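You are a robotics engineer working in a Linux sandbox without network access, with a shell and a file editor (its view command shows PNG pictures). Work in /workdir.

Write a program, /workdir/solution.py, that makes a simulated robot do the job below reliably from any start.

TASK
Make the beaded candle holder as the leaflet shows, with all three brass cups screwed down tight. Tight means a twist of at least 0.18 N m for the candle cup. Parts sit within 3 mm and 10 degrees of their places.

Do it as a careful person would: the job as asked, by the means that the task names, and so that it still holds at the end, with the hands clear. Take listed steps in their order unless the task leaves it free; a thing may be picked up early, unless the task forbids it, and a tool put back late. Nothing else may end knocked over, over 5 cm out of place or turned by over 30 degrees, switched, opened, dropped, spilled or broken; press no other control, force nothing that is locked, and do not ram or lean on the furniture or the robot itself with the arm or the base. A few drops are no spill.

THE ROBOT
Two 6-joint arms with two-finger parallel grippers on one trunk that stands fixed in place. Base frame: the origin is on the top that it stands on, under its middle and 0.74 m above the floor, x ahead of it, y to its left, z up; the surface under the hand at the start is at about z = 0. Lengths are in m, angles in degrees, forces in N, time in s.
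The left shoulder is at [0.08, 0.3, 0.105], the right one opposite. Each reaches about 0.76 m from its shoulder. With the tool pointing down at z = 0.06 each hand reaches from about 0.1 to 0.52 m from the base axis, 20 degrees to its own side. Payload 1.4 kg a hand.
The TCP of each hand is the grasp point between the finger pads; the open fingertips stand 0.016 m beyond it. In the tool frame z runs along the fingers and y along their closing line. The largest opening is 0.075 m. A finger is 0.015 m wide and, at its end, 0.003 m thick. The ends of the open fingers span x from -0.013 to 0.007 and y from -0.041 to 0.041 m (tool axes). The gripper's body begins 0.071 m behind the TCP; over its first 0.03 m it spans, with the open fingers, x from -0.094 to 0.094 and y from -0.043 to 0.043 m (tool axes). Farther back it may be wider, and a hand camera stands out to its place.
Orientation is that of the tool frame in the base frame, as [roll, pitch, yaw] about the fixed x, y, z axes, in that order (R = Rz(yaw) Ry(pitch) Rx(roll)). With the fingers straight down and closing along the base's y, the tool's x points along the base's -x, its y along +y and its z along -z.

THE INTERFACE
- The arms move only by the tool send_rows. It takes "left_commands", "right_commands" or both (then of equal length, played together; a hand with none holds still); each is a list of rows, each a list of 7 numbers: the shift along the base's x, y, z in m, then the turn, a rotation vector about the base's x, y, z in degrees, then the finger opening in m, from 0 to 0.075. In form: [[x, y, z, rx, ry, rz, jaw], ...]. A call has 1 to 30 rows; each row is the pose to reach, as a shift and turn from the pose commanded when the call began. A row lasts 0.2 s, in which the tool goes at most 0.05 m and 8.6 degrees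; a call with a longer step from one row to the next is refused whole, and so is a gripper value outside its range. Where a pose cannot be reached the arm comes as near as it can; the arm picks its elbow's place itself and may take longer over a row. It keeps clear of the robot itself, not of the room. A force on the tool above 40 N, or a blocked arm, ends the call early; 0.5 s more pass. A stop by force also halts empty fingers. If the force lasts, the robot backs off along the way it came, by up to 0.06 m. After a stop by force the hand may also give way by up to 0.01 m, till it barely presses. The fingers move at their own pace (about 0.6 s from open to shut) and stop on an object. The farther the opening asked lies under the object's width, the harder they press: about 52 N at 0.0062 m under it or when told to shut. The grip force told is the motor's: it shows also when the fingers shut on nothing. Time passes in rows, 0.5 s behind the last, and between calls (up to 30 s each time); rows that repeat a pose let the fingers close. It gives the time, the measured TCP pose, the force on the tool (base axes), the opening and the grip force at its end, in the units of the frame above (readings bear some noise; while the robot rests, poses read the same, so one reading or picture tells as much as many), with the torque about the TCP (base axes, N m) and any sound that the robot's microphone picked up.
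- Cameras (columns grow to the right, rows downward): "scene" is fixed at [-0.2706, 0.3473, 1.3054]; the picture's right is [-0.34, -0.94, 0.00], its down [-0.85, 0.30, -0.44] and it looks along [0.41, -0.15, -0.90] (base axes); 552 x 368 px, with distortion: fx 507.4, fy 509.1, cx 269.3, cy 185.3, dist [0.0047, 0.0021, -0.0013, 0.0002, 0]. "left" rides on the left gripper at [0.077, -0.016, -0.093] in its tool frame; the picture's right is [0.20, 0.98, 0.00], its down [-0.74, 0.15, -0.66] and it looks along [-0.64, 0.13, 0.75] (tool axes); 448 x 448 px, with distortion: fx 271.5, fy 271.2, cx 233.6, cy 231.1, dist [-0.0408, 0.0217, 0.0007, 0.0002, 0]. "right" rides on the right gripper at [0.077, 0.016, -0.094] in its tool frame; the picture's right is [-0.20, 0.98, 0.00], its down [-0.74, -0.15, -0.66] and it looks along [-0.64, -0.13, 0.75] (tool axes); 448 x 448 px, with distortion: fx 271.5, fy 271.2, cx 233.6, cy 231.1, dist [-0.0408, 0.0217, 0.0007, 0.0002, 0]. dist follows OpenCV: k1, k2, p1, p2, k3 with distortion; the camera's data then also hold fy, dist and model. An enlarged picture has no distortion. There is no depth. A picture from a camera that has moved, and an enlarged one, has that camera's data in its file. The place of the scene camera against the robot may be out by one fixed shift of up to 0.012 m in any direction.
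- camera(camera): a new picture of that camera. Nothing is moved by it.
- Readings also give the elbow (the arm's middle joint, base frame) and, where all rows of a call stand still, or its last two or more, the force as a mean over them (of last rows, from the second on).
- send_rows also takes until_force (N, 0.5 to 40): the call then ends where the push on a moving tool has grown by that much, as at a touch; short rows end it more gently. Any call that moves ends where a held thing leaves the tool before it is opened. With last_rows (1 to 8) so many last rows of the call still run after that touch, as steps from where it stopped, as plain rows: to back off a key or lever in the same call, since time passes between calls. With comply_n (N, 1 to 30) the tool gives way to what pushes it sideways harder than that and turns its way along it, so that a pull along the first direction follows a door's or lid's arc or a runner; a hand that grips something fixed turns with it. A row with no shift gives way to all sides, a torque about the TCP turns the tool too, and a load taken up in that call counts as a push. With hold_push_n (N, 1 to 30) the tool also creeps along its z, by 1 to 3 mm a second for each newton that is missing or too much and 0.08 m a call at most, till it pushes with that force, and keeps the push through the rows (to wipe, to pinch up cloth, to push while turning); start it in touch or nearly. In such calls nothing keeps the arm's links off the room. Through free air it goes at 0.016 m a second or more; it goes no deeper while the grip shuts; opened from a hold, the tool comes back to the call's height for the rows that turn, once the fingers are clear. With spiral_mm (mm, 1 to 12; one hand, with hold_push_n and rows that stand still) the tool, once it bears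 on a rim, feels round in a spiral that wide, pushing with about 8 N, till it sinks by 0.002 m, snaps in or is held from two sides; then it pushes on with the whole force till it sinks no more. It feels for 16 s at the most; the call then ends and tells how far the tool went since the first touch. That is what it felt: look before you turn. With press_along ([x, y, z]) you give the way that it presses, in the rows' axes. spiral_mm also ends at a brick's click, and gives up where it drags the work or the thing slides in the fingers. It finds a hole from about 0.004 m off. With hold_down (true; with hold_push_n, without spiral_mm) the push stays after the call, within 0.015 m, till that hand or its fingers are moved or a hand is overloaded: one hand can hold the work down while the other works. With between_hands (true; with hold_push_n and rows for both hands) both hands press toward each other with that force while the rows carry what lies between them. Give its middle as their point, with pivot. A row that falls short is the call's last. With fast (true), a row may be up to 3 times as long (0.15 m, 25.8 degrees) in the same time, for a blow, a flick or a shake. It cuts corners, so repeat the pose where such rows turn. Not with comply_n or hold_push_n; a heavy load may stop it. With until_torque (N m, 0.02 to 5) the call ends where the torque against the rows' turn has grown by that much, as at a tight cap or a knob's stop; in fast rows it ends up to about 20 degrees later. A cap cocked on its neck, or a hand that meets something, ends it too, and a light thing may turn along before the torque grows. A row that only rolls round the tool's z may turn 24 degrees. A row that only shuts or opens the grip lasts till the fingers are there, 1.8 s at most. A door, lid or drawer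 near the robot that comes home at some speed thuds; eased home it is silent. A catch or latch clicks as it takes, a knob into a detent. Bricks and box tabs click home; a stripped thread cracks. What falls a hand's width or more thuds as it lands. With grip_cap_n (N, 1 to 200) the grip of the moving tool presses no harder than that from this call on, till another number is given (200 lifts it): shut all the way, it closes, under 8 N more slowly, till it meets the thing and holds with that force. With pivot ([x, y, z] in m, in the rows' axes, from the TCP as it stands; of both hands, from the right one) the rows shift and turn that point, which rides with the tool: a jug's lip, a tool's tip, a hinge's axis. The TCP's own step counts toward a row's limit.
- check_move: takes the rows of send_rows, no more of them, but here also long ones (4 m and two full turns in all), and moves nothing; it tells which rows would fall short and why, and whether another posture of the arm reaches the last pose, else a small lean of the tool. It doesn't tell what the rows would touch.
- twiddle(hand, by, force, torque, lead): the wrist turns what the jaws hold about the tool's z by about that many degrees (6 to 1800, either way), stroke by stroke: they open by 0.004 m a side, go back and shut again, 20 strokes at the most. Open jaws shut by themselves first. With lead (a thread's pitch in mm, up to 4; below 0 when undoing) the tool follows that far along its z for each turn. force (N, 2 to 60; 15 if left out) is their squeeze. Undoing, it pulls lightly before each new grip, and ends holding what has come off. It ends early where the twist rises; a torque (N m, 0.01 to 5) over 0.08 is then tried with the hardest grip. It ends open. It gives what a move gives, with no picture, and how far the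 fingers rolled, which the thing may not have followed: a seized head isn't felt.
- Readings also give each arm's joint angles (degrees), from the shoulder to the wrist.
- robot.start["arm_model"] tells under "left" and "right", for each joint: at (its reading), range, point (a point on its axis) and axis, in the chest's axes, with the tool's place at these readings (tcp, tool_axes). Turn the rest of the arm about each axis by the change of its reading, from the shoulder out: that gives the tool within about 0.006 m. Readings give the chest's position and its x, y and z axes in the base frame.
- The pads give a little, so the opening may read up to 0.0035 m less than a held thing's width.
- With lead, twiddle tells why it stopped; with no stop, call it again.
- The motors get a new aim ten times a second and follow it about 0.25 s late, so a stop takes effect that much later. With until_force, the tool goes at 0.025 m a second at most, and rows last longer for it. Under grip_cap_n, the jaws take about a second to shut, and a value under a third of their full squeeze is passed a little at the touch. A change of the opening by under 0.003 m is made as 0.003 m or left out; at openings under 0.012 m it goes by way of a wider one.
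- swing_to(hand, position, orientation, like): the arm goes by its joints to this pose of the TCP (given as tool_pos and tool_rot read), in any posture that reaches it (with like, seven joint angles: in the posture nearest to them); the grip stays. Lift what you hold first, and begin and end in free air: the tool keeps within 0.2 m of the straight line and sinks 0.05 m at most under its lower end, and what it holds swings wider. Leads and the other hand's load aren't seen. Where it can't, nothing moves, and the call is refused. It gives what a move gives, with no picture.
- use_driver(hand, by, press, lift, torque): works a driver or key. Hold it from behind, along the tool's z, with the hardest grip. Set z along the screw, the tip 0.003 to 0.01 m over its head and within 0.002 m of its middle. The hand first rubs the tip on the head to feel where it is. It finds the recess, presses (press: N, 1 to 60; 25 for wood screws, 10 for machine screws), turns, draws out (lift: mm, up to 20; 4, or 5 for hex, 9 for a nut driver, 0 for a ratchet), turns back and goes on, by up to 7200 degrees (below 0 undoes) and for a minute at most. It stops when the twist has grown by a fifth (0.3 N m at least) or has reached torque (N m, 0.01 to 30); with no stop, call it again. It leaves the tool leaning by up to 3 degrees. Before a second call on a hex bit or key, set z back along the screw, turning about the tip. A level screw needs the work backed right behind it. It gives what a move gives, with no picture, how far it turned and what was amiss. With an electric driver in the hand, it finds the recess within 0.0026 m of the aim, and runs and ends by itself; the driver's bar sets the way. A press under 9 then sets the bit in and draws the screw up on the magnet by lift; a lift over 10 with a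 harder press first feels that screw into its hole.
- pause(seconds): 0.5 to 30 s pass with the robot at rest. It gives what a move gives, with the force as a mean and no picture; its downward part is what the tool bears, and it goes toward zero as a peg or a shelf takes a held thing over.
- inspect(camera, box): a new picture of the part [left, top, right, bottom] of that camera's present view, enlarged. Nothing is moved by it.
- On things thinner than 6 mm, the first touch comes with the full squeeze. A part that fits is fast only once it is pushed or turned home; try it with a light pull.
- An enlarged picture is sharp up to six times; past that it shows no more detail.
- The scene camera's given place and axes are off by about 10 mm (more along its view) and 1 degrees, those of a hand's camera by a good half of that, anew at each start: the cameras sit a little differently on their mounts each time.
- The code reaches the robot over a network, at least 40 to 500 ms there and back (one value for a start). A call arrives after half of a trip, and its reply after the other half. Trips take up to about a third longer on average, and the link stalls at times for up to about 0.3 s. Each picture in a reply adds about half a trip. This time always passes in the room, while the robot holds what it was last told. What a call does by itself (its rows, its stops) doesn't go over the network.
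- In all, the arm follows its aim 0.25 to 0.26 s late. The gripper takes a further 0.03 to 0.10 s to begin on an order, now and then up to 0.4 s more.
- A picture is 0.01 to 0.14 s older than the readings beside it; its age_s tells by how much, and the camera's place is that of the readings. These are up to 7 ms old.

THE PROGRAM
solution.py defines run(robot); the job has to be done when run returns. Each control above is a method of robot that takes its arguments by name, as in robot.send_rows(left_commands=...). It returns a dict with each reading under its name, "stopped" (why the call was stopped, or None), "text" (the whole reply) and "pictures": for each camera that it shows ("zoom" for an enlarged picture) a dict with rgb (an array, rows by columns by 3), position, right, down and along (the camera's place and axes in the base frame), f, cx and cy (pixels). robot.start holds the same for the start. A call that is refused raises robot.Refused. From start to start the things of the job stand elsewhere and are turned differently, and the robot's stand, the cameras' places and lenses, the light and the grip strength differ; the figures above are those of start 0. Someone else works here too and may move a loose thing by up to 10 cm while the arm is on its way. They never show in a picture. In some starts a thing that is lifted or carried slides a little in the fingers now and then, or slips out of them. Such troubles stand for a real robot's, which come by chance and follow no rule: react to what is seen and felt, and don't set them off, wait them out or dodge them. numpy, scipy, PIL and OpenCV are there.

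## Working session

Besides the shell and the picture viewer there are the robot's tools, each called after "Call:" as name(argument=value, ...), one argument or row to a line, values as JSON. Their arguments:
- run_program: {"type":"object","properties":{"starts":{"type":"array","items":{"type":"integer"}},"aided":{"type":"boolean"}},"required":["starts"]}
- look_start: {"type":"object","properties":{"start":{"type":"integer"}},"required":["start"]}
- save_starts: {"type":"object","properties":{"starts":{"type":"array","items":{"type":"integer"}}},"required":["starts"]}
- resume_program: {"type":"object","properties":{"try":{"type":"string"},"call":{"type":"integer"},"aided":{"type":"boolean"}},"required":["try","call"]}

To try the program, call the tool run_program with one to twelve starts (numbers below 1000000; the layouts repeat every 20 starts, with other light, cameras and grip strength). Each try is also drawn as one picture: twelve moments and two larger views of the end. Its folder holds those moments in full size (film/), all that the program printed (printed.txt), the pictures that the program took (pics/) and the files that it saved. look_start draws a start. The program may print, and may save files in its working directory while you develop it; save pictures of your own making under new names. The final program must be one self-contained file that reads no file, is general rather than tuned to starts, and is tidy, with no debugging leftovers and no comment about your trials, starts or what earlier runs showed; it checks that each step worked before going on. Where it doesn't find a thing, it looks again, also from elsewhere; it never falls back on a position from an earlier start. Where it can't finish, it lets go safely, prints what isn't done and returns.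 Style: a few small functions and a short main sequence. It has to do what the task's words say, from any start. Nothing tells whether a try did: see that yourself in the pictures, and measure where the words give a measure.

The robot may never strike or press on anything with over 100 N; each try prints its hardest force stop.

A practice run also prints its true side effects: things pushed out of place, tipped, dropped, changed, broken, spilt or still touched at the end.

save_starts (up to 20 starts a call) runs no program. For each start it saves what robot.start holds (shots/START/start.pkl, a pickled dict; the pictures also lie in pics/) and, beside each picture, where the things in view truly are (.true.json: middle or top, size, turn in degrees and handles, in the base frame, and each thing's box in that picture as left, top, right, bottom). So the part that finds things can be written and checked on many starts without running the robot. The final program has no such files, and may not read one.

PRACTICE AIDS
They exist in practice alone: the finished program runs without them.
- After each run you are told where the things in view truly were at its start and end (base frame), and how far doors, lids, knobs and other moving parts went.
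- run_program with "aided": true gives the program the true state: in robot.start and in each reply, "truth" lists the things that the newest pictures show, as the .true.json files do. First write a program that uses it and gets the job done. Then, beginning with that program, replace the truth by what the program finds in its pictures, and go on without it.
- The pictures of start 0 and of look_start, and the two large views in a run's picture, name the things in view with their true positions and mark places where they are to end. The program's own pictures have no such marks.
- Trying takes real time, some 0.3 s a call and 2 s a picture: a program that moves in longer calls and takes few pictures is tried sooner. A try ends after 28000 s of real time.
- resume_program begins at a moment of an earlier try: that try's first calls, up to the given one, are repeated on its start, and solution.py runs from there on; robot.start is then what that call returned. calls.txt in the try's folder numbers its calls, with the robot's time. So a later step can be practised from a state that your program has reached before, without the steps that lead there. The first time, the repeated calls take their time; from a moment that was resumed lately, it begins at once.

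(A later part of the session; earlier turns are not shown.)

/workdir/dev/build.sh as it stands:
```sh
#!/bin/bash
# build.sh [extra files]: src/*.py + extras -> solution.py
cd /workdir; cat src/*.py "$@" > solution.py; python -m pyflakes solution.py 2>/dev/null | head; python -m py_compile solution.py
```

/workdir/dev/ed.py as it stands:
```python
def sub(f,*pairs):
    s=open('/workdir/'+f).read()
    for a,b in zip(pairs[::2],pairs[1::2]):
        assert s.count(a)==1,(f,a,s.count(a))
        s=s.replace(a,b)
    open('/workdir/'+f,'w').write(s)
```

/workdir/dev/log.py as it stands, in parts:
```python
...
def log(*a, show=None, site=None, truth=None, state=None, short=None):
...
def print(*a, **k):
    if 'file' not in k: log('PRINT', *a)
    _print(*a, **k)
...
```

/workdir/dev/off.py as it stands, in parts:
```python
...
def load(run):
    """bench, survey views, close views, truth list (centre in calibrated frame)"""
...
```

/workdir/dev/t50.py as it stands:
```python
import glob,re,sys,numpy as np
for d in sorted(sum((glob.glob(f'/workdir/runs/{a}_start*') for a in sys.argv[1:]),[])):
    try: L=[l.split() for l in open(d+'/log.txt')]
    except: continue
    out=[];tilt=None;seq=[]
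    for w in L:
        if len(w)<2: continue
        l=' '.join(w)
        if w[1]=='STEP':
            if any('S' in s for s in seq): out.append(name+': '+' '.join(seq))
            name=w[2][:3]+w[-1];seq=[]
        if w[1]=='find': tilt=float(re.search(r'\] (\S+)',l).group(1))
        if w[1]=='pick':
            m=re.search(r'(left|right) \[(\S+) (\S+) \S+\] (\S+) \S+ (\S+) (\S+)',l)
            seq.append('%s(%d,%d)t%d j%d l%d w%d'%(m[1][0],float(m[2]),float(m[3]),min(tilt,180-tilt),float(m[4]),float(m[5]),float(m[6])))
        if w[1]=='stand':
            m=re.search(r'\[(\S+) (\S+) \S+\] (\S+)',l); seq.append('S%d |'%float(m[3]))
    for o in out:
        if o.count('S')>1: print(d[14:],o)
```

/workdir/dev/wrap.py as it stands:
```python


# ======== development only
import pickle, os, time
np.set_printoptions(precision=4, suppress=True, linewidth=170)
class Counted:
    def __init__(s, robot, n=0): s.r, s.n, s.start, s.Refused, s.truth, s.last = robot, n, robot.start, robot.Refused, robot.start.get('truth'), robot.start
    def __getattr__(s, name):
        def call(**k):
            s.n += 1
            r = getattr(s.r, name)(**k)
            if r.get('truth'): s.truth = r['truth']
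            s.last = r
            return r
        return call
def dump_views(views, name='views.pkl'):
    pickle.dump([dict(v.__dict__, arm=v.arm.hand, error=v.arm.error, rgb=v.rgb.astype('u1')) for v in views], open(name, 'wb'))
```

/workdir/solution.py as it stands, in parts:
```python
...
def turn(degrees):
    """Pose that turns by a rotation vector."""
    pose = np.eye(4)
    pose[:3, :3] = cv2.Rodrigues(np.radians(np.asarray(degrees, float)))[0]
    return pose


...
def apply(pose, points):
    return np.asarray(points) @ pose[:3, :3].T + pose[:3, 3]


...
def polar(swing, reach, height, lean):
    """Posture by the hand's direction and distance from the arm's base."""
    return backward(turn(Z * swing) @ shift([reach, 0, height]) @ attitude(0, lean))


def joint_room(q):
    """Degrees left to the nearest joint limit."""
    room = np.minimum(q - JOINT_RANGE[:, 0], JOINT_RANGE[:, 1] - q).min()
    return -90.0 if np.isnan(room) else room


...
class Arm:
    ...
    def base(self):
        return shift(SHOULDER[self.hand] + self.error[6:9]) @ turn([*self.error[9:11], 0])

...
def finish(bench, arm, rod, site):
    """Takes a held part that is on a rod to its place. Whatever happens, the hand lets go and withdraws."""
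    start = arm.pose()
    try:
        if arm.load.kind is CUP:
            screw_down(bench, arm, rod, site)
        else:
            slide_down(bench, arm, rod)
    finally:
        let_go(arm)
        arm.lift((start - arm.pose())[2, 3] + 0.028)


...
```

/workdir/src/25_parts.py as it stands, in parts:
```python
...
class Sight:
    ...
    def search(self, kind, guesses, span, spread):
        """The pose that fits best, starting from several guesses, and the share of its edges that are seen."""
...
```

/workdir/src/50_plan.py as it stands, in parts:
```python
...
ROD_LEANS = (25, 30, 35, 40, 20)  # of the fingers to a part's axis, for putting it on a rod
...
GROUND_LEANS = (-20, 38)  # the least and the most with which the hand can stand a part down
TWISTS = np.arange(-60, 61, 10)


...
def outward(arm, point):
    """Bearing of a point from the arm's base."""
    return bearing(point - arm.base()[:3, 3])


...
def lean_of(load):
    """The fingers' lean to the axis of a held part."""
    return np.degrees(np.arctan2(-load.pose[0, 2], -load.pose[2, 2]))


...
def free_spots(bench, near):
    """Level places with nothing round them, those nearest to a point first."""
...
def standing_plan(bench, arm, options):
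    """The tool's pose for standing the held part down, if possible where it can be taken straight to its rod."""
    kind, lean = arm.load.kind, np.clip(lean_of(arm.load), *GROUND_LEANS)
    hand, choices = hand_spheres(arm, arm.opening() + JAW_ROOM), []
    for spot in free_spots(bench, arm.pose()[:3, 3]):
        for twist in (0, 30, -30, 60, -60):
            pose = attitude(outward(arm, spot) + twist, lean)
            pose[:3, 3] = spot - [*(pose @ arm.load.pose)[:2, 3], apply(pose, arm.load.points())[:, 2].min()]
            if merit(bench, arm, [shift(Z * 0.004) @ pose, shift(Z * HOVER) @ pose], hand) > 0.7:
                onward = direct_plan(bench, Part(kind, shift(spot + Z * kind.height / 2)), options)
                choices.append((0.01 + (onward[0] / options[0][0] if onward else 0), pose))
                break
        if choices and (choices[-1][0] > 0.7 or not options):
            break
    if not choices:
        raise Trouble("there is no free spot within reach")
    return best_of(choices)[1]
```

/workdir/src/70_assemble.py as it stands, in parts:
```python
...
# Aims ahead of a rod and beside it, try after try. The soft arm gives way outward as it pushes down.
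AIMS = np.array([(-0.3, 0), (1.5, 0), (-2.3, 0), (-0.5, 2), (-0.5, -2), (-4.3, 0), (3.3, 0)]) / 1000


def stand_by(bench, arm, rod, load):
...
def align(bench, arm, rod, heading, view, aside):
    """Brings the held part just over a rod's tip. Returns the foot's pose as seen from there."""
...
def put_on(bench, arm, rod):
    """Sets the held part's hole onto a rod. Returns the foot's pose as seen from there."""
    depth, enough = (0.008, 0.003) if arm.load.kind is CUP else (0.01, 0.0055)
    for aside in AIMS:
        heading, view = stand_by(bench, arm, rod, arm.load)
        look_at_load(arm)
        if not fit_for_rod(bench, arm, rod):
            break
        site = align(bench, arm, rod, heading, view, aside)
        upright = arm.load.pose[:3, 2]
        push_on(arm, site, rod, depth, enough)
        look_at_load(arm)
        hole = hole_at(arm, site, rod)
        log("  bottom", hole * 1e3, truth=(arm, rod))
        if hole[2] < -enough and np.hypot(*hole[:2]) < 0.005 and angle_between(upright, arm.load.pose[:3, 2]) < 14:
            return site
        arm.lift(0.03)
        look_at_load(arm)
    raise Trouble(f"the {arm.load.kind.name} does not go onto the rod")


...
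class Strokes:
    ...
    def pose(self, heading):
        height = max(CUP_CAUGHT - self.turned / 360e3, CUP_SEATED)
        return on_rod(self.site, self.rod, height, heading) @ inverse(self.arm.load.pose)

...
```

```bash
cd /workdir; cat src/10_base.py
```

```text
"""Makes the beaded candle holder: threads ten beads onto three rods and screws on three cups.

Lengths are in m, angles in degrees. A pose is a 4 x 4 matrix.
"""
import itertools

import cv2
import numpy as np

X, Y, Z = np.eye(3)


class Trouble(Exception):
    """A step did not work."""


# ---------------------------------------------------------------- geometry

def unit(v):
    return v / (np.linalg.norm(v, axis=-1, keepdims=True) + 1e-12)


def turn(degrees):
    """Pose that turns by a rotation vector."""
    pose = np.eye(4)
    pose[:3, :3] = cv2.Rodrigues(np.radians(np.asarray(degrees, float)))[0]
    return pose


def shift(by):
    pose = np.eye(4)
    pose[:3, 3] = by
    return pose


def rotation_vector(pose):
    return np.degrees(cv2.Rodrigues(np.ascontiguousarray(pose[:3, :3]))[0].ravel())


def apply(pose, points):
    return np.asarray(points) @ pose[:3, :3].T + pose[:3, 3]


def inverse(pose):
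    return np.linalg.inv(pose)


def bearing(v):
    return np.degrees(np.arctan2(v[1], v[0]))


def angle_between(a, b):
    return np.degrees(np.arccos(np.clip(unit(a) @ unit(b), -1, 1)))


def gap(a, b):
    """Distance between the origins of two poses."""
    return np.linalg.norm(a[:3, 3] - b[:3, 3])


def beyond(points, half):
    """How far points lie outside a box about the origin."""
    return (abs(points) - half).max(-1)


def between(a, b, share):
    """Pose part of the way from a to b."""
    pose = turn(rotation_vector(b @ inverse(a)) * share) @ a
    pose[:3, 3] = a[:3, 3] + (b[:3, 3] - a[:3, 3]) * share
    return pose


def attitude(heading, lean):
    """Fingers down, then leaning ahead by lean, the camera behind them."""
    return turn(Z * heading) @ turn(Y * (180 - lean))


# ---------------------------------------------------------------- kinematics

SHOULDER = {"left": np.array([0.06, 0.3, 0.0]), "right": np.array([0.06, -0.3, 0.0])}
LINKS = [((0.02, 0, 0.105), Y, 0), ((0, 0, 0.264), Y, -90), ((0.245, 0, 0.06), Y, -90), ((0, 0, -0.074), X, 0)]
WRIST_TO_TCP = np.array([0.044, 0, 0.1662])
JOINT_RANGE = np.array([[-140, 140], [-88, 118], [29, 175], [-88, 87], [-88, 88], [-118, 118]])


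def forward(q):
    """Tool pose, from the arm's own base, for six joint angles."""
    pose = turn(Z * q[0])
    for angle, (link, axis, zero) in zip(q[1:], LINKS):
        pose = pose @ shift(link) @ turn(axis * (angle + zero))
    return pose @ turn(Y * 180) @ turn(Z * q[5]) @ shift(WRIST_TO_TCP)


def backward(pose):
    """Joint angles for a tool pose given from the arm's own base; NaN beyond its reach."""
    wrist = apply(pose, -WRIST_TO_TCP)
    swing = bearing(wrist)
    local = turn(Z * -swing) @ pose
    side = np.degrees(np.arcsin(np.clip(local[1, 2], -1, 1)))
    lean = np.arctan2(local[0, 2], -local[2, 2])
    rest = inverse(turn(Y * -np.degrees(lean)) @ turn(X * side) @ turn(Y * 180)) @ local
    out = np.hypot(*wrist[:2]) - 0.02 - 0.074 * np.sin(lean)
    up = wrist[2] - 0.105 + 0.074 * np.cos(lean)
    a, b, c = 0.264, np.hypot(0.245, 0.06), np.hypot(out, up)
    if not 0.05 < c < a + b - 0.002:
        return np.full(6, np.nan)
    shoulder = np.degrees(np.arctan2(out, up) - np.arccos((a * a + c * c - b * b) / (2 * a * c)))
    elbow = 180 - np.degrees(np.arccos((a * a + b * b - c * c) / (2 * a * b)) - np.arctan2(0.06, 0.245))
    return np.array([swing, shoulder, elbow, 180 - shoulder - elbow - np.degrees(lean), side, bearing(rest[:2, 0])])


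def polar(swing, reach, height, lean):
    """Posture by the hand's direction and distance from the arm's base."""
    return backward(turn(Z * swing) @ shift([reach, 0, height]) @ attitude(0, lean))


def joint_room(q):
    """Degrees left to the nearest joint limit."""
    room = np.minimum(q - JOINT_RANGE[:, 0], JOINT_RANGE[:, 1] - q).min()
    return -90.0 if np.isnan(room) else room


# ---------------------------------------------------------------- pictures

class View:
    """A picture from a hand camera, with the arm's posture at that moment."""

    def __init__(self, arm, picture):
        self.arm, self.q, self.opening, self.load = arm, arm.joints(), arm.opening(), arm.load
        self.rgb = picture["rgb"].astype(np.float32)
        self.focal = np.array([picture["f"], picture.get("fy", picture["f"])])
        self.middle = np.array([picture["cx"], picture["cy"]]) - 0.5  # counted from the first pixel's middle
        self.dist = np.array(picture.get("dist", np.zeros(5)), float)
        given = shift(picture["position"])
        given[:3, :3] = np.column_stack([picture["right"], picture["down"], picture["along"]])
        self.given_mount = inverse(arm.read_pose()) @ given

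    def mount(self):
        """The camera's pose on the tool."""
        return shift(self.arm.error[11:14]) @ self.given_mount @ turn(self.arm.error[14:17])

    def tool(self):
        return self.arm.pose_at(self.q)

    def camera(self):
        return self.tool() @ self.mount()

    def project(self, points, camera=None):
        """Pixels of points; those outside the lens's field land far off the picture."""
        local = apply(inverse(self.camera() if camera is None else camera), points)
        xy = np.clip(local[..., :2] / np.maximum(local[..., 2:], 1e-4), -3, 3)
        k1, k2, p1, p2, _ = self.dist
        r2 = (xy ** 2).sum(-1, keepdims=True)
        xy = xy * (1 + k1 * r2 + k2 * r2 ** 2 + 2 * (xy @ [p2, p1])[..., None]) + r2 * [p2, p1]
        return xy * self.focal + self.middle

    def open_sight(self, margin=0.002):
        """Mask of the pixels that neither the hand nor what it holds hides."""
        mask = np.ones(self.rgb.shape[:2], np.uint8)
        for piece in hand_outline(self.opening, margin) + ([self.load.points()] if self.load else []):
            cv2.fillConvexPoly(mask, cv2.convexHull(self.project(piece, self.mount()).astype(np.int32)), 0)
        return cv2.erode(mask, np.ones((7, 7)), borderValue=0).astype(np.float32)


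def sample(image, pixels):
    """Values of an image at an array of pixel positions; 0 outside."""
    shape = pixels.shape[:-1] + image.shape[2:]
    if not pixels.size:
        return np.zeros(shape)
    grid = np.float32(pixels).reshape(len(pixels), -1, 2)
    return cv2.remap(image, grid[..., 0], grid[..., 1], cv2.INTER_LINEAR).reshape(shape)


def blur(image, sigma):
    return cv2.GaussianBlur(image, (0, 0), sigma)


def tint(view, weights):
    """A colour difference relative to the brightness."""
    rgb = blur(view.rgb, 0.8)
    return (rgb @ np.float32(weights)) / (rgb.mean(2) + 10)


GREEN, YELLOW = (-0.5, 1, -0.5), (0.7, 0.3, -1)

# Cross sections of a finger: z, least x, thickness.
FINGER = [(0.016, -0.005, 0.003), (-0.005, -0.025, 0.008), (-0.03, -0.046, 0.019), (-0.048, -0.094, 0.04),
          (-0.062, -0.098, 0.04)]
FINGER_EDGE = 0.007


def hand_outline(opening, margin):
    """Corner points of convex pieces that make up the fingers and the palm, in the tool frame."""
    pieces = [np.array(list(itertools.product((-0.098, 0.01), (-0.07, 0.07), (-0.058, -0.09))))]
    for side, pair in itertools.product((-1, 1), zip(FINGER, FINGER[1:])):
        pieces.append(np.array([(x, side * (opening / 2 + y), z + margin) for z, least, thick in pair
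                                for x in (least - margin, FINGER_EDGE + margin) for y in (-margin, thick + margin)]))
    return pieces


# ---------------------------------------------------------------- an arm

WIDE = 0.075
REST = {"left": polar(60, 0.2, 0.24, 22), "right": polar(0, 0.2, 0.24, 22)}  # of an idle hand
SWING_PLAY = 0.11  # the first joint trails its motor by this much


class Arm:
    """One arm, driven in true poses. Its error holds the joint offsets (6), the shift (3) and tilt (2)
    of its base, and the shift (3) and turn (3) of the camera on its mount."""

    def __init__(self, robot, hand):
        self.robot, self.hand, self.reply = robot, hand, robot.start
        self.error, self.swing = np.zeros(17), 0.0
        self.jaw = min(self.opening(), WIDE)
        self.load = None  # the part in the fingers, with its pose in the tool's frame
        self.wide_view = View(self, robot.start["pictures"][hand])

    def opening(self):
        return self.reply[self.hand + "_opening"]

    def force(self):
        return np.array(self.reply[self.hand + "_wrist_force"])

    def read_pose(self):
        roll, pitch, yaw = self.reply[self.hand + "_tool_rot"]
        return shift(self.reply[self.hand + "_tool_pos"]) @ turn(Z * yaw) @ turn(Y * pitch) @ turn(X * roll)

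    def joints(self):
        q = backward(shift(-SHOULDER[self.hand]) @ self.read_pose())
        q[0] = self.swing = np.clip(self.swing, q[0] - SWING_PLAY, q[0] + SWING_PLAY)
        return q

    def base(self):
        return shift(SHOULDER[self.hand] + self.error[6:9]) @ turn([*self.error[9:11], 0])

    def pose_at(self, q):
        return self.base() @ forward(q + self.error[:6])

    def joints_for(self, pose):
        return backward(inverse(self.base()) @ pose) - self.error[:6]

    def pose(self):
        return self.pose_at(self.joints())

    def look(self):
        return View(self, self.robot.camera(camera=self.hand)["pictures"][self.hand])

    def close_up(self, point, width):
        """An enlarged picture of a given width round a point in the tool's frame."""
        wide, mount = self.wide_view, self.wide_view.mount()
        size = np.clip(width * wide.focal[0] / np.linalg.norm(point - mount[:3, 3]), 75, 300)
        corner = np.clip(wide.project(point, mount) - size / 2, 0, len(wide.rgb) - size)
        box = [int(edge) for edge in (*corner, *(corner.astype(int) + int(size)))]
        return View(self, self.robot.inspect(camera=self.hand, box=box)["pictures"]["zoom"])

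    def send(self, rows, **options):
        try:
            self.reply = self.robot.send_rows(**{self.hand + "_commands": np.asarray(rows).tolist()}, **options)
        except self.robot.Refused as refusal:
            raise Trouble(f"a move was refused: {refusal}")
        return self.reply["stopped"]

    def play(self, postures, **options):
        """Goes through postures, one a row. Tells why it was stopped, if it was."""
        if min(map(joint_room, postures)) < -2:
            raise Trouble("a pose is out of reach")
        postures = [q for a, b in zip([self.joints(), *postures], postures) for q in self.arc(a, b, 0.04, 7.5)]
        origin = shift(SHOULDER[self.hand]) @ forward(self.joints())
        for first in range(0, len(postures), 22):
            poses = [shift(SHOULDER[self.hand]) @ forward(q) for q in postures[first:first + 22]]
            rows = [[*(pose - origin)[:3, 3], *rotation_vector(pose @ inverse(origin)), self.jaw] for pose in poses]
            stopped, origin = self.send(rows, **options), poses[-1]
            log(short=self.reply["text"])
            if stopped:
                return stopped
            if gap(self.read_pose(), origin) > 0.025:
                raise Trouble("the arm fell short")

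    def go(self, postures):
        """Goes through postures in free air."""
        if self.play(postures + postures[-1:] * 2):
            raise Trouble("the arm was stopped on its way: " + self.reply["stopped"])

    def steps(self, start, goal, stride, swing=6):
        a, b = self.pose_at(start), self.pose_at(goal)
        count = max(gap(a, b) / stride, np.linalg.norm(rotation_vector(b @ inverse(a))) / swing,
                    abs(goal - start).max() / swing, 1)
        return np.linspace(0, 1, int(np.ceil(count)) + 1)[1:]

    def line(self, start, pose, stride=0.015):
        """Postures along a straight line from the posture start."""
        goal = self.joints_for(pose)
        if joint_room(goal) < -5:
            return [goal]
        return [self.joints_for(between(self.pose_at(start), pose, s)) for s in self.steps(start, goal, stride)]

    def arc(self, start, goal, stride=0.025, swing=6):
        """Postures that turn all joints evenly."""
        if joint_room(goal) < -5:
            return [goal]
        return [start + (goal - start) * s for s in self.steps(start, goal, stride, swing)]

    def glide(self, pose, stride=0.015, **options):
        postures = self.line(self.joints(), pose, stride)
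        return self.play(postures + postures[-1:], **options)

    def settle(self, pose, within, tries=3):
        """Takes out what friction and sag leave between the hand and a pose. The height may be 2 mm off."""
        for _ in range(tries):
            off = (self.pose() - pose)[:3, 3]
            level = abs(off[2]) < 0.002
            if level and np.hypot(*off[:2]) < within and abs(rotation_vector(pose @ inverse(self.pose()))).max() < 0.7:
                break
            self.glide(shift(Z * off[2] * (0.7 if level else 0.3)) @ pose)

    def lower(self, pose, stride=0.002):
        """Goes slowly down to a pose, and once more where it stays a little above it."""
        for _ in range(2):
            stopped = self.glide(pose, stride, until_force=25)
            log("  lower", (self.pose() - pose)[:3, 3] * 1e3, self.force(), (stopped or "")[:60])
            if stopped or not 0.0015 < (self.pose() - pose)[2, 3] < 0.004:
                break

    def lift(self, height):
        """Raises the hand; it leans ahead where the wrist cannot bend enough."""
        poses = [shift(Z * height) @ self.pose() @ turn(Y * -lean) for lean in range(0, 31, 2)]
        self.glide(max(poses, key=lambda pose: min(joint_room(self.joints_for(pose)), 0)), 0.01)

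    def set_jaw(self, jaw, force=200):
        self.jaw = jaw
        self.send([[0, 0, 0, 0, 0, 0, jaw]] * 4, grip_cap_n=force)

    def rest(self):
        return self.pose_at(REST[self.hand])
```

```bash
cd /workdir; sed -i "s/            seq.append('%s(%d,%d)t%d/            if m: seq.append('%s(%d,%d)t%d/" dev/t50.py; python dev/t50.py 029 030 031 033 034 035 036 037 2>&1| cut -c1-520; grep -h " stand " runs/029*/log.txt runs/03*/log.txt | python -c "
import sys,re,numpy as np
P=np.array([[float(x) for x in re.search(r'\[(.*?)\]',l)[1].split()] for l in sys.stdin])
r=np.hypot(P[:,0]-60,abs(P[:,1])-300); print(len(r), np.sort(r).round())"
```

```text
029_start11 sma2: S44 | S10 | S35 | S33 |
037_start71 lar2: r(527,-199)t73 j52 l9 w48 S41 | r(471,-192)t84 j48 l15 w15 S61 | r(458,-200)t65 j52 l16 w16 S31 | r(467,-193)t60 j52 l13 w20 S31 | r(483,-201)t77 j52 l38 w14 S14 | r(203,-210)t72 j48 l40 w48 S65 | r(157,-209)t85 j52 l26 w54 S25 | r(137,-256)t27 j48 l10 w40 S26 | r(154,-200)t0 j52 l24 w40
51 [134. 135. 142. 142. 144. 148. 157. 157. 161. 162. 162. 166. 171. 178.
 178. 178. 179. 184. 198. 200. 200. 200. 200. 201. 201. 205. 209. 234.
 234. 252. 253. 253. 254. 254. 269. 282. 297. 298. 311. 312. 313. 313.
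 327. 333. 344. 368. 381. 412. 414. 414. 414.]
```

```bash
cd /workdir; for r in 029 030 031 033 034 035 036 037; do python dev/sum.py $r 2>/dev/null | grep -E "cup[012]" | sed -E 's/ f-?[0-9]+±.*//' ; done | awk '{$1=""; print}' | sort | cut -c1-170
```

```text
 cup0: L20 a-2,-1/2
 cup0: L20 a-2,0/2
 cup0: L21 a-1,0/2 h3.8
 cup0: L24 a-1,0/2
 cup0: L25 <<456 the candle cup is not in the fingers>> L25 a-2,-1/2
 cup0: L25 a-1,-1/1 h3.0
 cup0: L25 a-1,0/2
 cup0: L25 a-1,0/2
 cup0: L25 a-1,0/2
 cup0: L25 a-1,0/2
 cup0: L25 a-1,0/2 h4.4
 cup0: L25 a-1,1/2
 cup0: L25 a-2,-1/1
 cup0: L25 a-2,-1/2
 cup0: L25 a-2,-1/2
 cup0: L25 a-2,0/2
 cup0: L25 a-2,0/2
 cup0: L25 a-2,0/2 h2.9
 cup0: L25 a-2,0/2 h3.1
 cup0: L25 a-3,0/2
 cup0: L25 a-3,1/2
 cup0: L25 a0,-1/2
 cup0: L25 a0,0/2
 cup0: L25 a0,0/2
 cup0: L25 a1,-1/2
 cup0: L26 a-1,0/3
 cup0: L26 a-2,0/2
 cup0: L26 a-2,1/2
 cup0: L26 a0,0/2 h2.7
 cup0: L26 a0,0/2 h2.9
 cup0: L26 a0,1/1
 cup0: L34 a-1,0/2
 cup1: L22 a-1,0/2 h2.0
 cup1: L25 a-1,1/1
 cup1: L25 a-1,1/2
 cup1: L25 a-1,1/2
 cup1: L25 a-2,-1/1
 cup1: L25 a-2,0/2
 cup1: L25 a-2,0/2
 cup1: L25 a-2,0/2
 cup1: L25 a-2,0/2
 cup1: L25 a-2,1/2
 cup1: L25 a-2,1/2
 cup1: L25 a-2,1/2
 cup1: L25 a-2,1/2
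 cup1: L25 a-2,1/2
 cup1: L25 a-2,2/2
 cup1: L25 a-3,1/2
 cup1: L25 a0,0/2
 cup1: L25 a0,1/2 h3.0
 cup1: L25 a0,2/2
 cup1: L26 a-1,-1/2
 cup1: L26 a-1,0/2 h1.6
 cup1: L26 a-1,1/2
 cup1: L26 a-1,1/2
 cup1: L26 a-1,2/2
 cup1: L26 a-2,2/1 a-4,0/2 a0,-1/2
 cup1: L26 a-2,2/2
 cup1: L26 a-3,1/2
 cup1: L26 a0,1/0
 cup1: L35 a-1,1/1
 cup1: L35 a0,1/2 h3.0
 cup1: R28 <<540 the candle cup is not in the fingers>> R29 a0,-1/2
 cup1: R30 a0,-1/2 h3.7
 cup2: <<495 the candle cup is not where it was>> L40 a0,-0/1
 cup2: <<518 the candle cup cannot be grasped>> <<579 the candle cup cannot be grasped>> <<640 the candle cup cannot be grasped>> <<701 the candle cup cannot be grasped>>
 cup2: <<616 the candle cup is not where it was>> L40 a0,-0/2 h4.9
 cup2: L0 stand L38 a1,-0/2 a-0,3/0
 cup2: L11 stand L33 a-1,-0/2
 cup2: L11 stand L35 a-1,-0/2
 cup2: L27 stand R40 a0,0/1 a-2,0/1
 cup2: L27 stand R40 a1,2/1 a1,3/2 a0,0/1
 cup2: L29 <<629 the candle cup is not in the fingers>> L29 a0,2/2
 cup2: L30 a-1,1/2
 cup2: L30 a0,-0/0 h4.1
 cup2: L31 a-1,0/2
 cup2: L31 a-1,1/2
 cup2: L31 stand L38 a0,-0/1
 cup2: L33 a-1,1/2
 cup2: L33 a0,1/1
 cup2: L35 a2,-0/2
 cup2: L35 a3,-1/1 a3,-0/9 a3,-1/1 <<1125 the rod is out of reach>> stand <<1193 the candle cup is not where it was>> <<1255 the candle cup is not where it was>> <<1320 t
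 cup2: L35 a3,-2/1 a3,-2/1 a2,1/1 a2,1/1 a0,-2/1
 cup2: L38 a1,1/1
 cup2: L39 <<973 the candle cup is not in the fingers>> R6 a0,2/1 a2,4/2 a-2,-2/1
 cup2: L39 a-0,-0/1 stop@3
 cup2: L39 a1,-0/1 a4,-1/1 a1,1/1
 cup2: L39 a2,-0/1 a3,-1/1 a-0,1/1 h3.7
 cup2: L40 a-0,-1/1
 cup2: L40 a0,-0/1 h4.3
 cup2: L40 a0,-1/1
 cup2: L40 a3,-0/1 a2,-1/1 a-0,1/1 h3.9
 cup2: L40 {619 left hand out of reach, approached as far as the arm can: row 4 (row 4: the arm would meet the robot's body; short b} {620 left hand out of reach, approac
 cup2: R38 a1,1/1
 cup2: R40 a0,-0/1 h1.2
 cup2: R40 a1,1/1 a2,2/1 a0,-1/1
```

```bash
cd /workdir/dev; cat > t51.py <<'E'
import sys; sys.path.insert(0,'/workdir')
from solution import *
for r in np.arange(.14,.5,.02):
    ok=[l for l in range(-40,60,2) if min(joint_room(polar(0,r,z,l)) for z in (.025,.08))>9]
    print(round(r,2), ok[:1], ok[-1:])
E
python t51.py; cat sum.py | head -50
```

```text
import sys,glob,re
for d in sorted(sum((glob.glob(f'/workdir/runs/{a}*') for a in sys.argv[1:]),[]),key=lambda d:(d.split('/')[-1][:3],int(d.split('start')[1]))):
    try: L=open(d+'/log.txt').read().split('\n')
    except FileNotFoundError: print(d,'no log');continue
    out=[];turn=''
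    for l in L:
        w=l.split()
        if len(w)<2: continue
        if w[1]=='calibrated': out.append('cal '+' '.join(w[2:]))
        elif w[1]=='STEP': out.append('\n  %s %s%s:'%(w[0],w[3][:3] if w[2]=='candle' else w[2][:3],w[-1]) if w[2]=='candle' or not any('\n' in o for o in out) else '| %s%s:'%(w[2][:3],w[-1]))
        elif w[1]=='pick': out.append(w[4][0].upper()+'%.0f'%float(w[-2]))
        elif w[1]=='aligned':
            m=re.search(r'TRUE \[(\S+) (\S+) (\S+)\] (\d+)',l); out.append('a%.0f,%.0f/%s'%(float(m[1]),float(m[2]),m[4]) if m else 'a')
        elif w[1]=='stand': out.append('stand')
        elif w[1]=='PRINT': out.append('<<%s %s>>'%(w[0],' '.join(w[3:] if w[2]=='Trouble:' else w[2:])[:110]))
        elif w[1]=='stroke':
            turn=w[2]
            if 'stopped' in l: out.append('stop@%.0f'%float(turn))
        elif w[1]=='twists':
            v=[float(x) for x in re.search(r'\[(.*?)\]',l)[1].split()]
            out.append('f%.0f±%.0f'%(sorted(v)[len(v)//2],(max(v)-min(v))/2) if w[2]=='inf' else 't['+' '.join('%.0f'%x for x in v)+']')
        elif w[1]=='SEEN': out.append('h%.1f'%float(w[-1].strip('[]')))
        elif w[1]=='END': out.append('\n  END %s calls %s s'%(w[0],w[2]))
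        elif w[1] in('left','right') or 'sound' in l or 'heard' in l: out.append('{%s}'%l[:120])
    print(d.split('/')[-1],*out)Traceback (most recent call last):
  File "/workdir/dev/t51.py", line 5, in <module>
    print(round(r,2), ok[:1], ok[-1:])
    ~~~~~^^^^^^^^^^^^^^^^^^^^^^^^^^^^^
  File "/workdir/solution.py", line 1772, in print
    if 'file' not in k: log('PRINT', *a)
                        ~~~^^^^^^^^^^^^^
  File "/workdir/solution.py", line 1769, in log
    print(_R.n, *map(_fmt, a), file=_LOG, flush=True)
          ^^^^
AttributeError: 'NoneType' object has no attribute 'n'
```

```bash
cd /workdir/dev; sed -i 's/^from solution import \*/from final_v1 import */' t51.py; python t51.py | tr '\n' ';'; echo; cat > t52.py <<'E'
import glob,re,sys,numpy as np, collections
G=collections.defaultdict(list)
for d in sorted(sum((glob.glob(f'/workdir/runs/{a}_start*') for a in sys.argv[1:]),[])):
    L=open(d+'/log.txt').read().split('\n')
    for i,l in enumerate(L):
        w=l.split()
        if len(w)<2: continue
        if w[1]=='STEP': name=('cup' if w[2]=='candle' else 'bead')+w[-1]
        if w[1]=='pick': hand=w[4][0]; n=0
        if w[1]=='aligned':
            m=re.search(r'aligned \[(.*?)\] TRUE \[(.*?)\]',l)
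            if not m: continue
            est,tr=(np.array([float(x) for x in m[k].split()]) for k in (1,2))
            P=[x for x in L[i+1:i+6] if x.split()[1:2]==['push']]
            B=[x for x in L[i+1:i+7] if x.split()[1:2]==['bottom']]
            if not B or not P: continue
            p=np.array([float(x) for x in re.search(r'TRUE \[(.*?)\]',P[0])[1].split()])
            b=np.array([float(x) for x in re.search(r'TRUE \[(.*?)\]',B[0])[1].split()])
            G[name+hand].append([*est[:2],*tr[:2],*p,b[2],n]); n+=1
np.set_printoptions(precision=1,suppress=True,linewidth=150)
for k in sorted(G):
    A=np.array(G[k]); print(k,len(A),'bias',(A[:,2:4]-A[:,:2]).mean(0),(A[:,2:4]-A[:,:2]).std(0),'est',A[A[:,-1]==0,:2].mean(0),'miss',(A[:,7]>-2.5).sum(), 'first push short',(A[:,6]>-2.5).sum())
for k in ('cup2l','cup2r'): print(k); A=np.array(G[k]); print(A[A[:,2].argsort()])
E
python t52.py 029 030 031 033 034 035 036 037
```

```text
0.14 [-18] [42];0.16 [-18] [42];0.18 [-18] [44];0.2 [-16] [46];0.22 [-16] [46];0.24 [-14] [50];0.26 [-12] [52];0.28 [-10] [56];0.3 [-8] [58];0.32 [-6] [58];0.34 [-4] [58];0.36 [-2] [58];0.38 [0] [58];0.4 [2] [58];0.42 [4] [58];0.44 [6] [58];0.46 [10] [58];0.48 [12] [58];Traceback (most recent call last):
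  File "/workdir/dev/t52.py", line 4, in <module>
    L=open(d+'/log.txt').read().split('\n')
      ~~~~^^^^^^^^^^^^^^
FileNotFoundError: [Errno 2] No such file or directory: '/workdir/runs/031_start21/log.txt'
```

```bash
cd /workdir/dev; python t52.py 029 030 033 034 035 036 037
```

```text
Traceback (most recent call last):
  File "/workdir/dev/t52.py", line 4, in <module>
    L=open(d+'/log.txt').read().split('\n')
      ~~~~^^^^^^^^^^^^^^
FileNotFoundError: [Errno 2] No such file or directory: '/workdir/runs/035_start42/log.txt'
```

```bash
cd /workdir/dev; python t52.py 029 030 037
```

```text
bead0l 64 bias [-0.4  0. ] [0.6 0.6] est [-0.4  0.1] miss 0 first push short 2
bead1l 72 bias [-0.4  0.2] [0.6 0.5] est [-0.3  0.1] miss 0 first push short 0
bead1r 24 bias [-0.  -0.2] [0.7 0.6] est [-0.2 -0. ] miss 0 first push short 1
bead2l 91 bias [ 0.1 -0.1] [1.1 0.8] est [-0.2  0.1] miss 1 first push short 13
bead2r 79 bias [-0.1  0. ] [0.9 0.7] est [-0.3 -0.4] miss 3 first push short 6
cup0l 30 bias [-0.8 -0.2] [0.9 0.4] est [-0.4  0. ] miss 0 first push short 4
cup1l 30 bias [-0.9  0.4] [0.7 0.6] est [-0.5  0.2] miss 2 first push short 5
cup1r 2 bias [-0.2 -1.1] [0.2 0.1] est [0.2 0.1] miss 0 first push short 2
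cup2l 36 bias [ 1.1 -0.1] [1.2 0.8] est [-0.3  0.3] miss 11 first push short 21
cup2r 14 bias [0.6 1.2] [0.7 0.9] est [-0.3 -0.2] miss 7 first push short 10
cup2l
[[-0.2  0.4 -1.   1.   0.   0.  -5.  -5.   0. ]
 [-0.8  0.4 -1.   1.   0.   0.  -5.  -5.   0. ]
 [-1.3  0.2 -1.   1.  -1.   0.  -5.  -5.   0. ]
 [-1.5 -0.3 -1.  -0.  -1.  -0.  -2.  -4.   0. ]
 [-0.2  0.5 -1.  -0.   0.  -1.  -1.  -5.   0. ]
 [-0.2  0.1 -1.   0.   0.   0.  -5.  -5.   0. ]
 [-1.4  1.  -0.4  1.  -0.4 -0.  -5.  -5.   2. ]
 [-0.2  0.2 -0.4 -0.  -0.4 -0.  -5.  -5.   0. ]
 [-1.5  1.2 -0.4  1.   0.6 -0.  -5.  -5.   2. ]
 [-2.2  2.3 -0.4  3.   0.6 -0.  -5.  -5.   1. ]
 [ 0.1  0.8  0.  -0.   0.  -0.  -5.  -5.   0. ]
 [-0.7  1.   0.   2.   0.  -0.  -2.  -5.   0. ]
 [ 0.5  0.2  0.  -0.   0.  -0.  -5.  -5.   0. ]
 [-0.1 -0.4  0.  -0.   0.  -0.  -2.  -5.   0. ]
 [-0.4  1.   0.   1.   0.  -0.  -5.  -5.   0. ]
 [-0.5 -0.   0.  -0.   0.  -0.  -5.  -5.   0. ]
 [-0.1  0.1  0.  -0.   0.  -0.  -5.  -5.   0. ]
 [-1.4 -1.   0.  -2.   0.  -1.  -1.  -5.   4. ]
 [-0.4  0.9  0.   2.   0.   1.  -2.  -5.   0. ]
 [-0.   0.1  0.6 -0.   0.6 -0.  -5.  -5.   0. ]
 [-1.5  1.4  1.   1.   0.   1.  -1.  -5.   2. ]
 [-1.1  0.2  1.  -0.   3.  -1.  -0.  -0.   0. ]
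 [ 0.3  0.4  1.   1.   0.  -0.  -2.  -5.   0. ]
 [ 1.3 -1.3  1.6 -1.   2.6 -4.  -0.  -0.   1. ]
 [-0.4 -0.2  1.6 -0.   1.6  1.  -2.  -5.   0. ]
 [ 0.1  0.2  2.  -0.   1.  -0.  -1.  -5.   0. ]
 [-1.3  2.3  2.   1.   2.   1.  -0.  -0.   2. ]
 [ 0.5  2.2  2.   1.   3.  -0.  -0.  -0.   3. ]
 [ 1.4 -1.7  2.6 -1.   3.6 -2.  -0.  -0.   1. ]
 [ 0.3  0.4  2.6 -0.   3.6 -2.  -0.  -1.   0. ]
 [ 1.9 -1.3  3.  -0.   1.  -1.  -4.  -4.   1. ]
 [-0.9  1.5  3.  -1.   5.  -2.  -0.  -2.   2. ]
 [ 1.2 -1.1  3.  -2.   3.  -2.  -0.  -0.   1. ]
 [ 0.4 -0.3  3.  -2.   3.  -1.  -0.  -0.   0. ]
 [ 0.1  0.   3.  -1.   2.  -1.  -0.  -1.   0. ]
 [ 1.7 -1.2  4.  -1.   3.  -1.  -0.  -0.   1. ]]
cup2r
[[-1.2 -2.6 -2.   0.   0.   0.  -5.  -5.   1. ]
 [-1.7 -2.3 -2.  -2.   0.  -0.  -5.  -5.   2. ]
 [-0.3 -0.4  0.   0.  -1.   1.  -2.  -2.   0. ]
 [-0.   0.5  0.  -0.   0.   1.  -1.  -5.   0. ]
 [-0.9 -0.4  0.   2.   0.   1.  -1.  -2.   0. ]
 [-1.5 -2.2  0.  -1.   0.  -0.  -5.  -5.   2. ]
 [-1.2 -2.2  0.   0.   0.   0.  -5.  -5.   2. ]
 [-0.2  0.2  1.  -0.   1.  -0.  -1.  -5.   0. ]
 [ 0.9  1.2  1.   3.   2.   5.  -0.  -0.   1. ]
 [-0.6 -0.   1.   2.   2.   3.  -0.  -0.   0. ]
 [-0.2 -0.5  1.   1.   1.  -0.  -2.  -5.   0. ]
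 [ 0.4 -0.5  1.   1.   3.   3.  -0.  -0.   0. ]
 [ 1.   0.8  2.   2.   3.   4.  -0.  -0.   1. ]
 [ 1.9  3.   2.   4.   3.   6.  -0.  -0.   1. ]]
```

```bash
cd /workdir/dev; cp -r ../src /tmp/src_v2; python - <<'E'
from ed import sub
sub('src/50_plan.py',
'''TWISTS = np.arange(-60, 61, 10)
''','''EASY_REACH = 0.23  # at this distance from the arm's base the hand can lean both ways
TWISTS = np.arange(-60, 61, 10)
''',
'''    for spot in free_spots(bench, arm.pose()[:3, 3]):
''','''    for spot in free_spots(bench, apply(arm.base() @ turn(Z * outward(arm, arm.pose()[:3, 3])), X * EASY_REACH)):
''')
sub('src/70_assemble.py',
'''(-4.3, 0), (3.3, 0)]) / 1000
''','''(-4.3, 0), (3.3, 0)]) / 1000
CUP_AIM_SLOPE = np.array([-0.00012, 0])  # a cup's aim moves by this for each degree that the fingers lean more
''',
'''        site = align(bench, arm, rod, heading, view, aside)
''','''        if arm.load.kind is CUP:
            aside = aside + CUP_AIM_SLOPE * (lean_of(arm.load) - ROD_LEANS[0])
        site = align(bench, arm, rod, heading, view, aside)
''')
E
cd ..; dev/build.sh dev/wrap.py dev/log.py; python -m py_compile solution.py; diff -r /tmp/src_v2 src
```

```text
diff -r /tmp/src_v2/50_plan.py src/50_plan.py
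8a9
> EASY_REACH = 0.23  # at this distance from the arm's base the hand can lean both ways
157c158
<     for spot in free_spots(bench, arm.pose()[:3, 3]):
---
>     for spot in free_spots(bench, apply(arm.base() @ turn(Z * outward(arm, arm.pose()[:3, 3])), X * EASY_REACH)):
diff -r /tmp/src_v2/70_assemble.py src/70_assemble.py
6a7
> CUP_AIM_SLOPE = np.array([-0.00012, 0])  # a cup's aim moves by this for each degree that the fingers lean more
63a65,66
>         if arm.load.kind is CUP:
>             aside = aside + CUP_AIM_SLOPE * (lean_of(arm.load) - ROD_LEANS[0])
```

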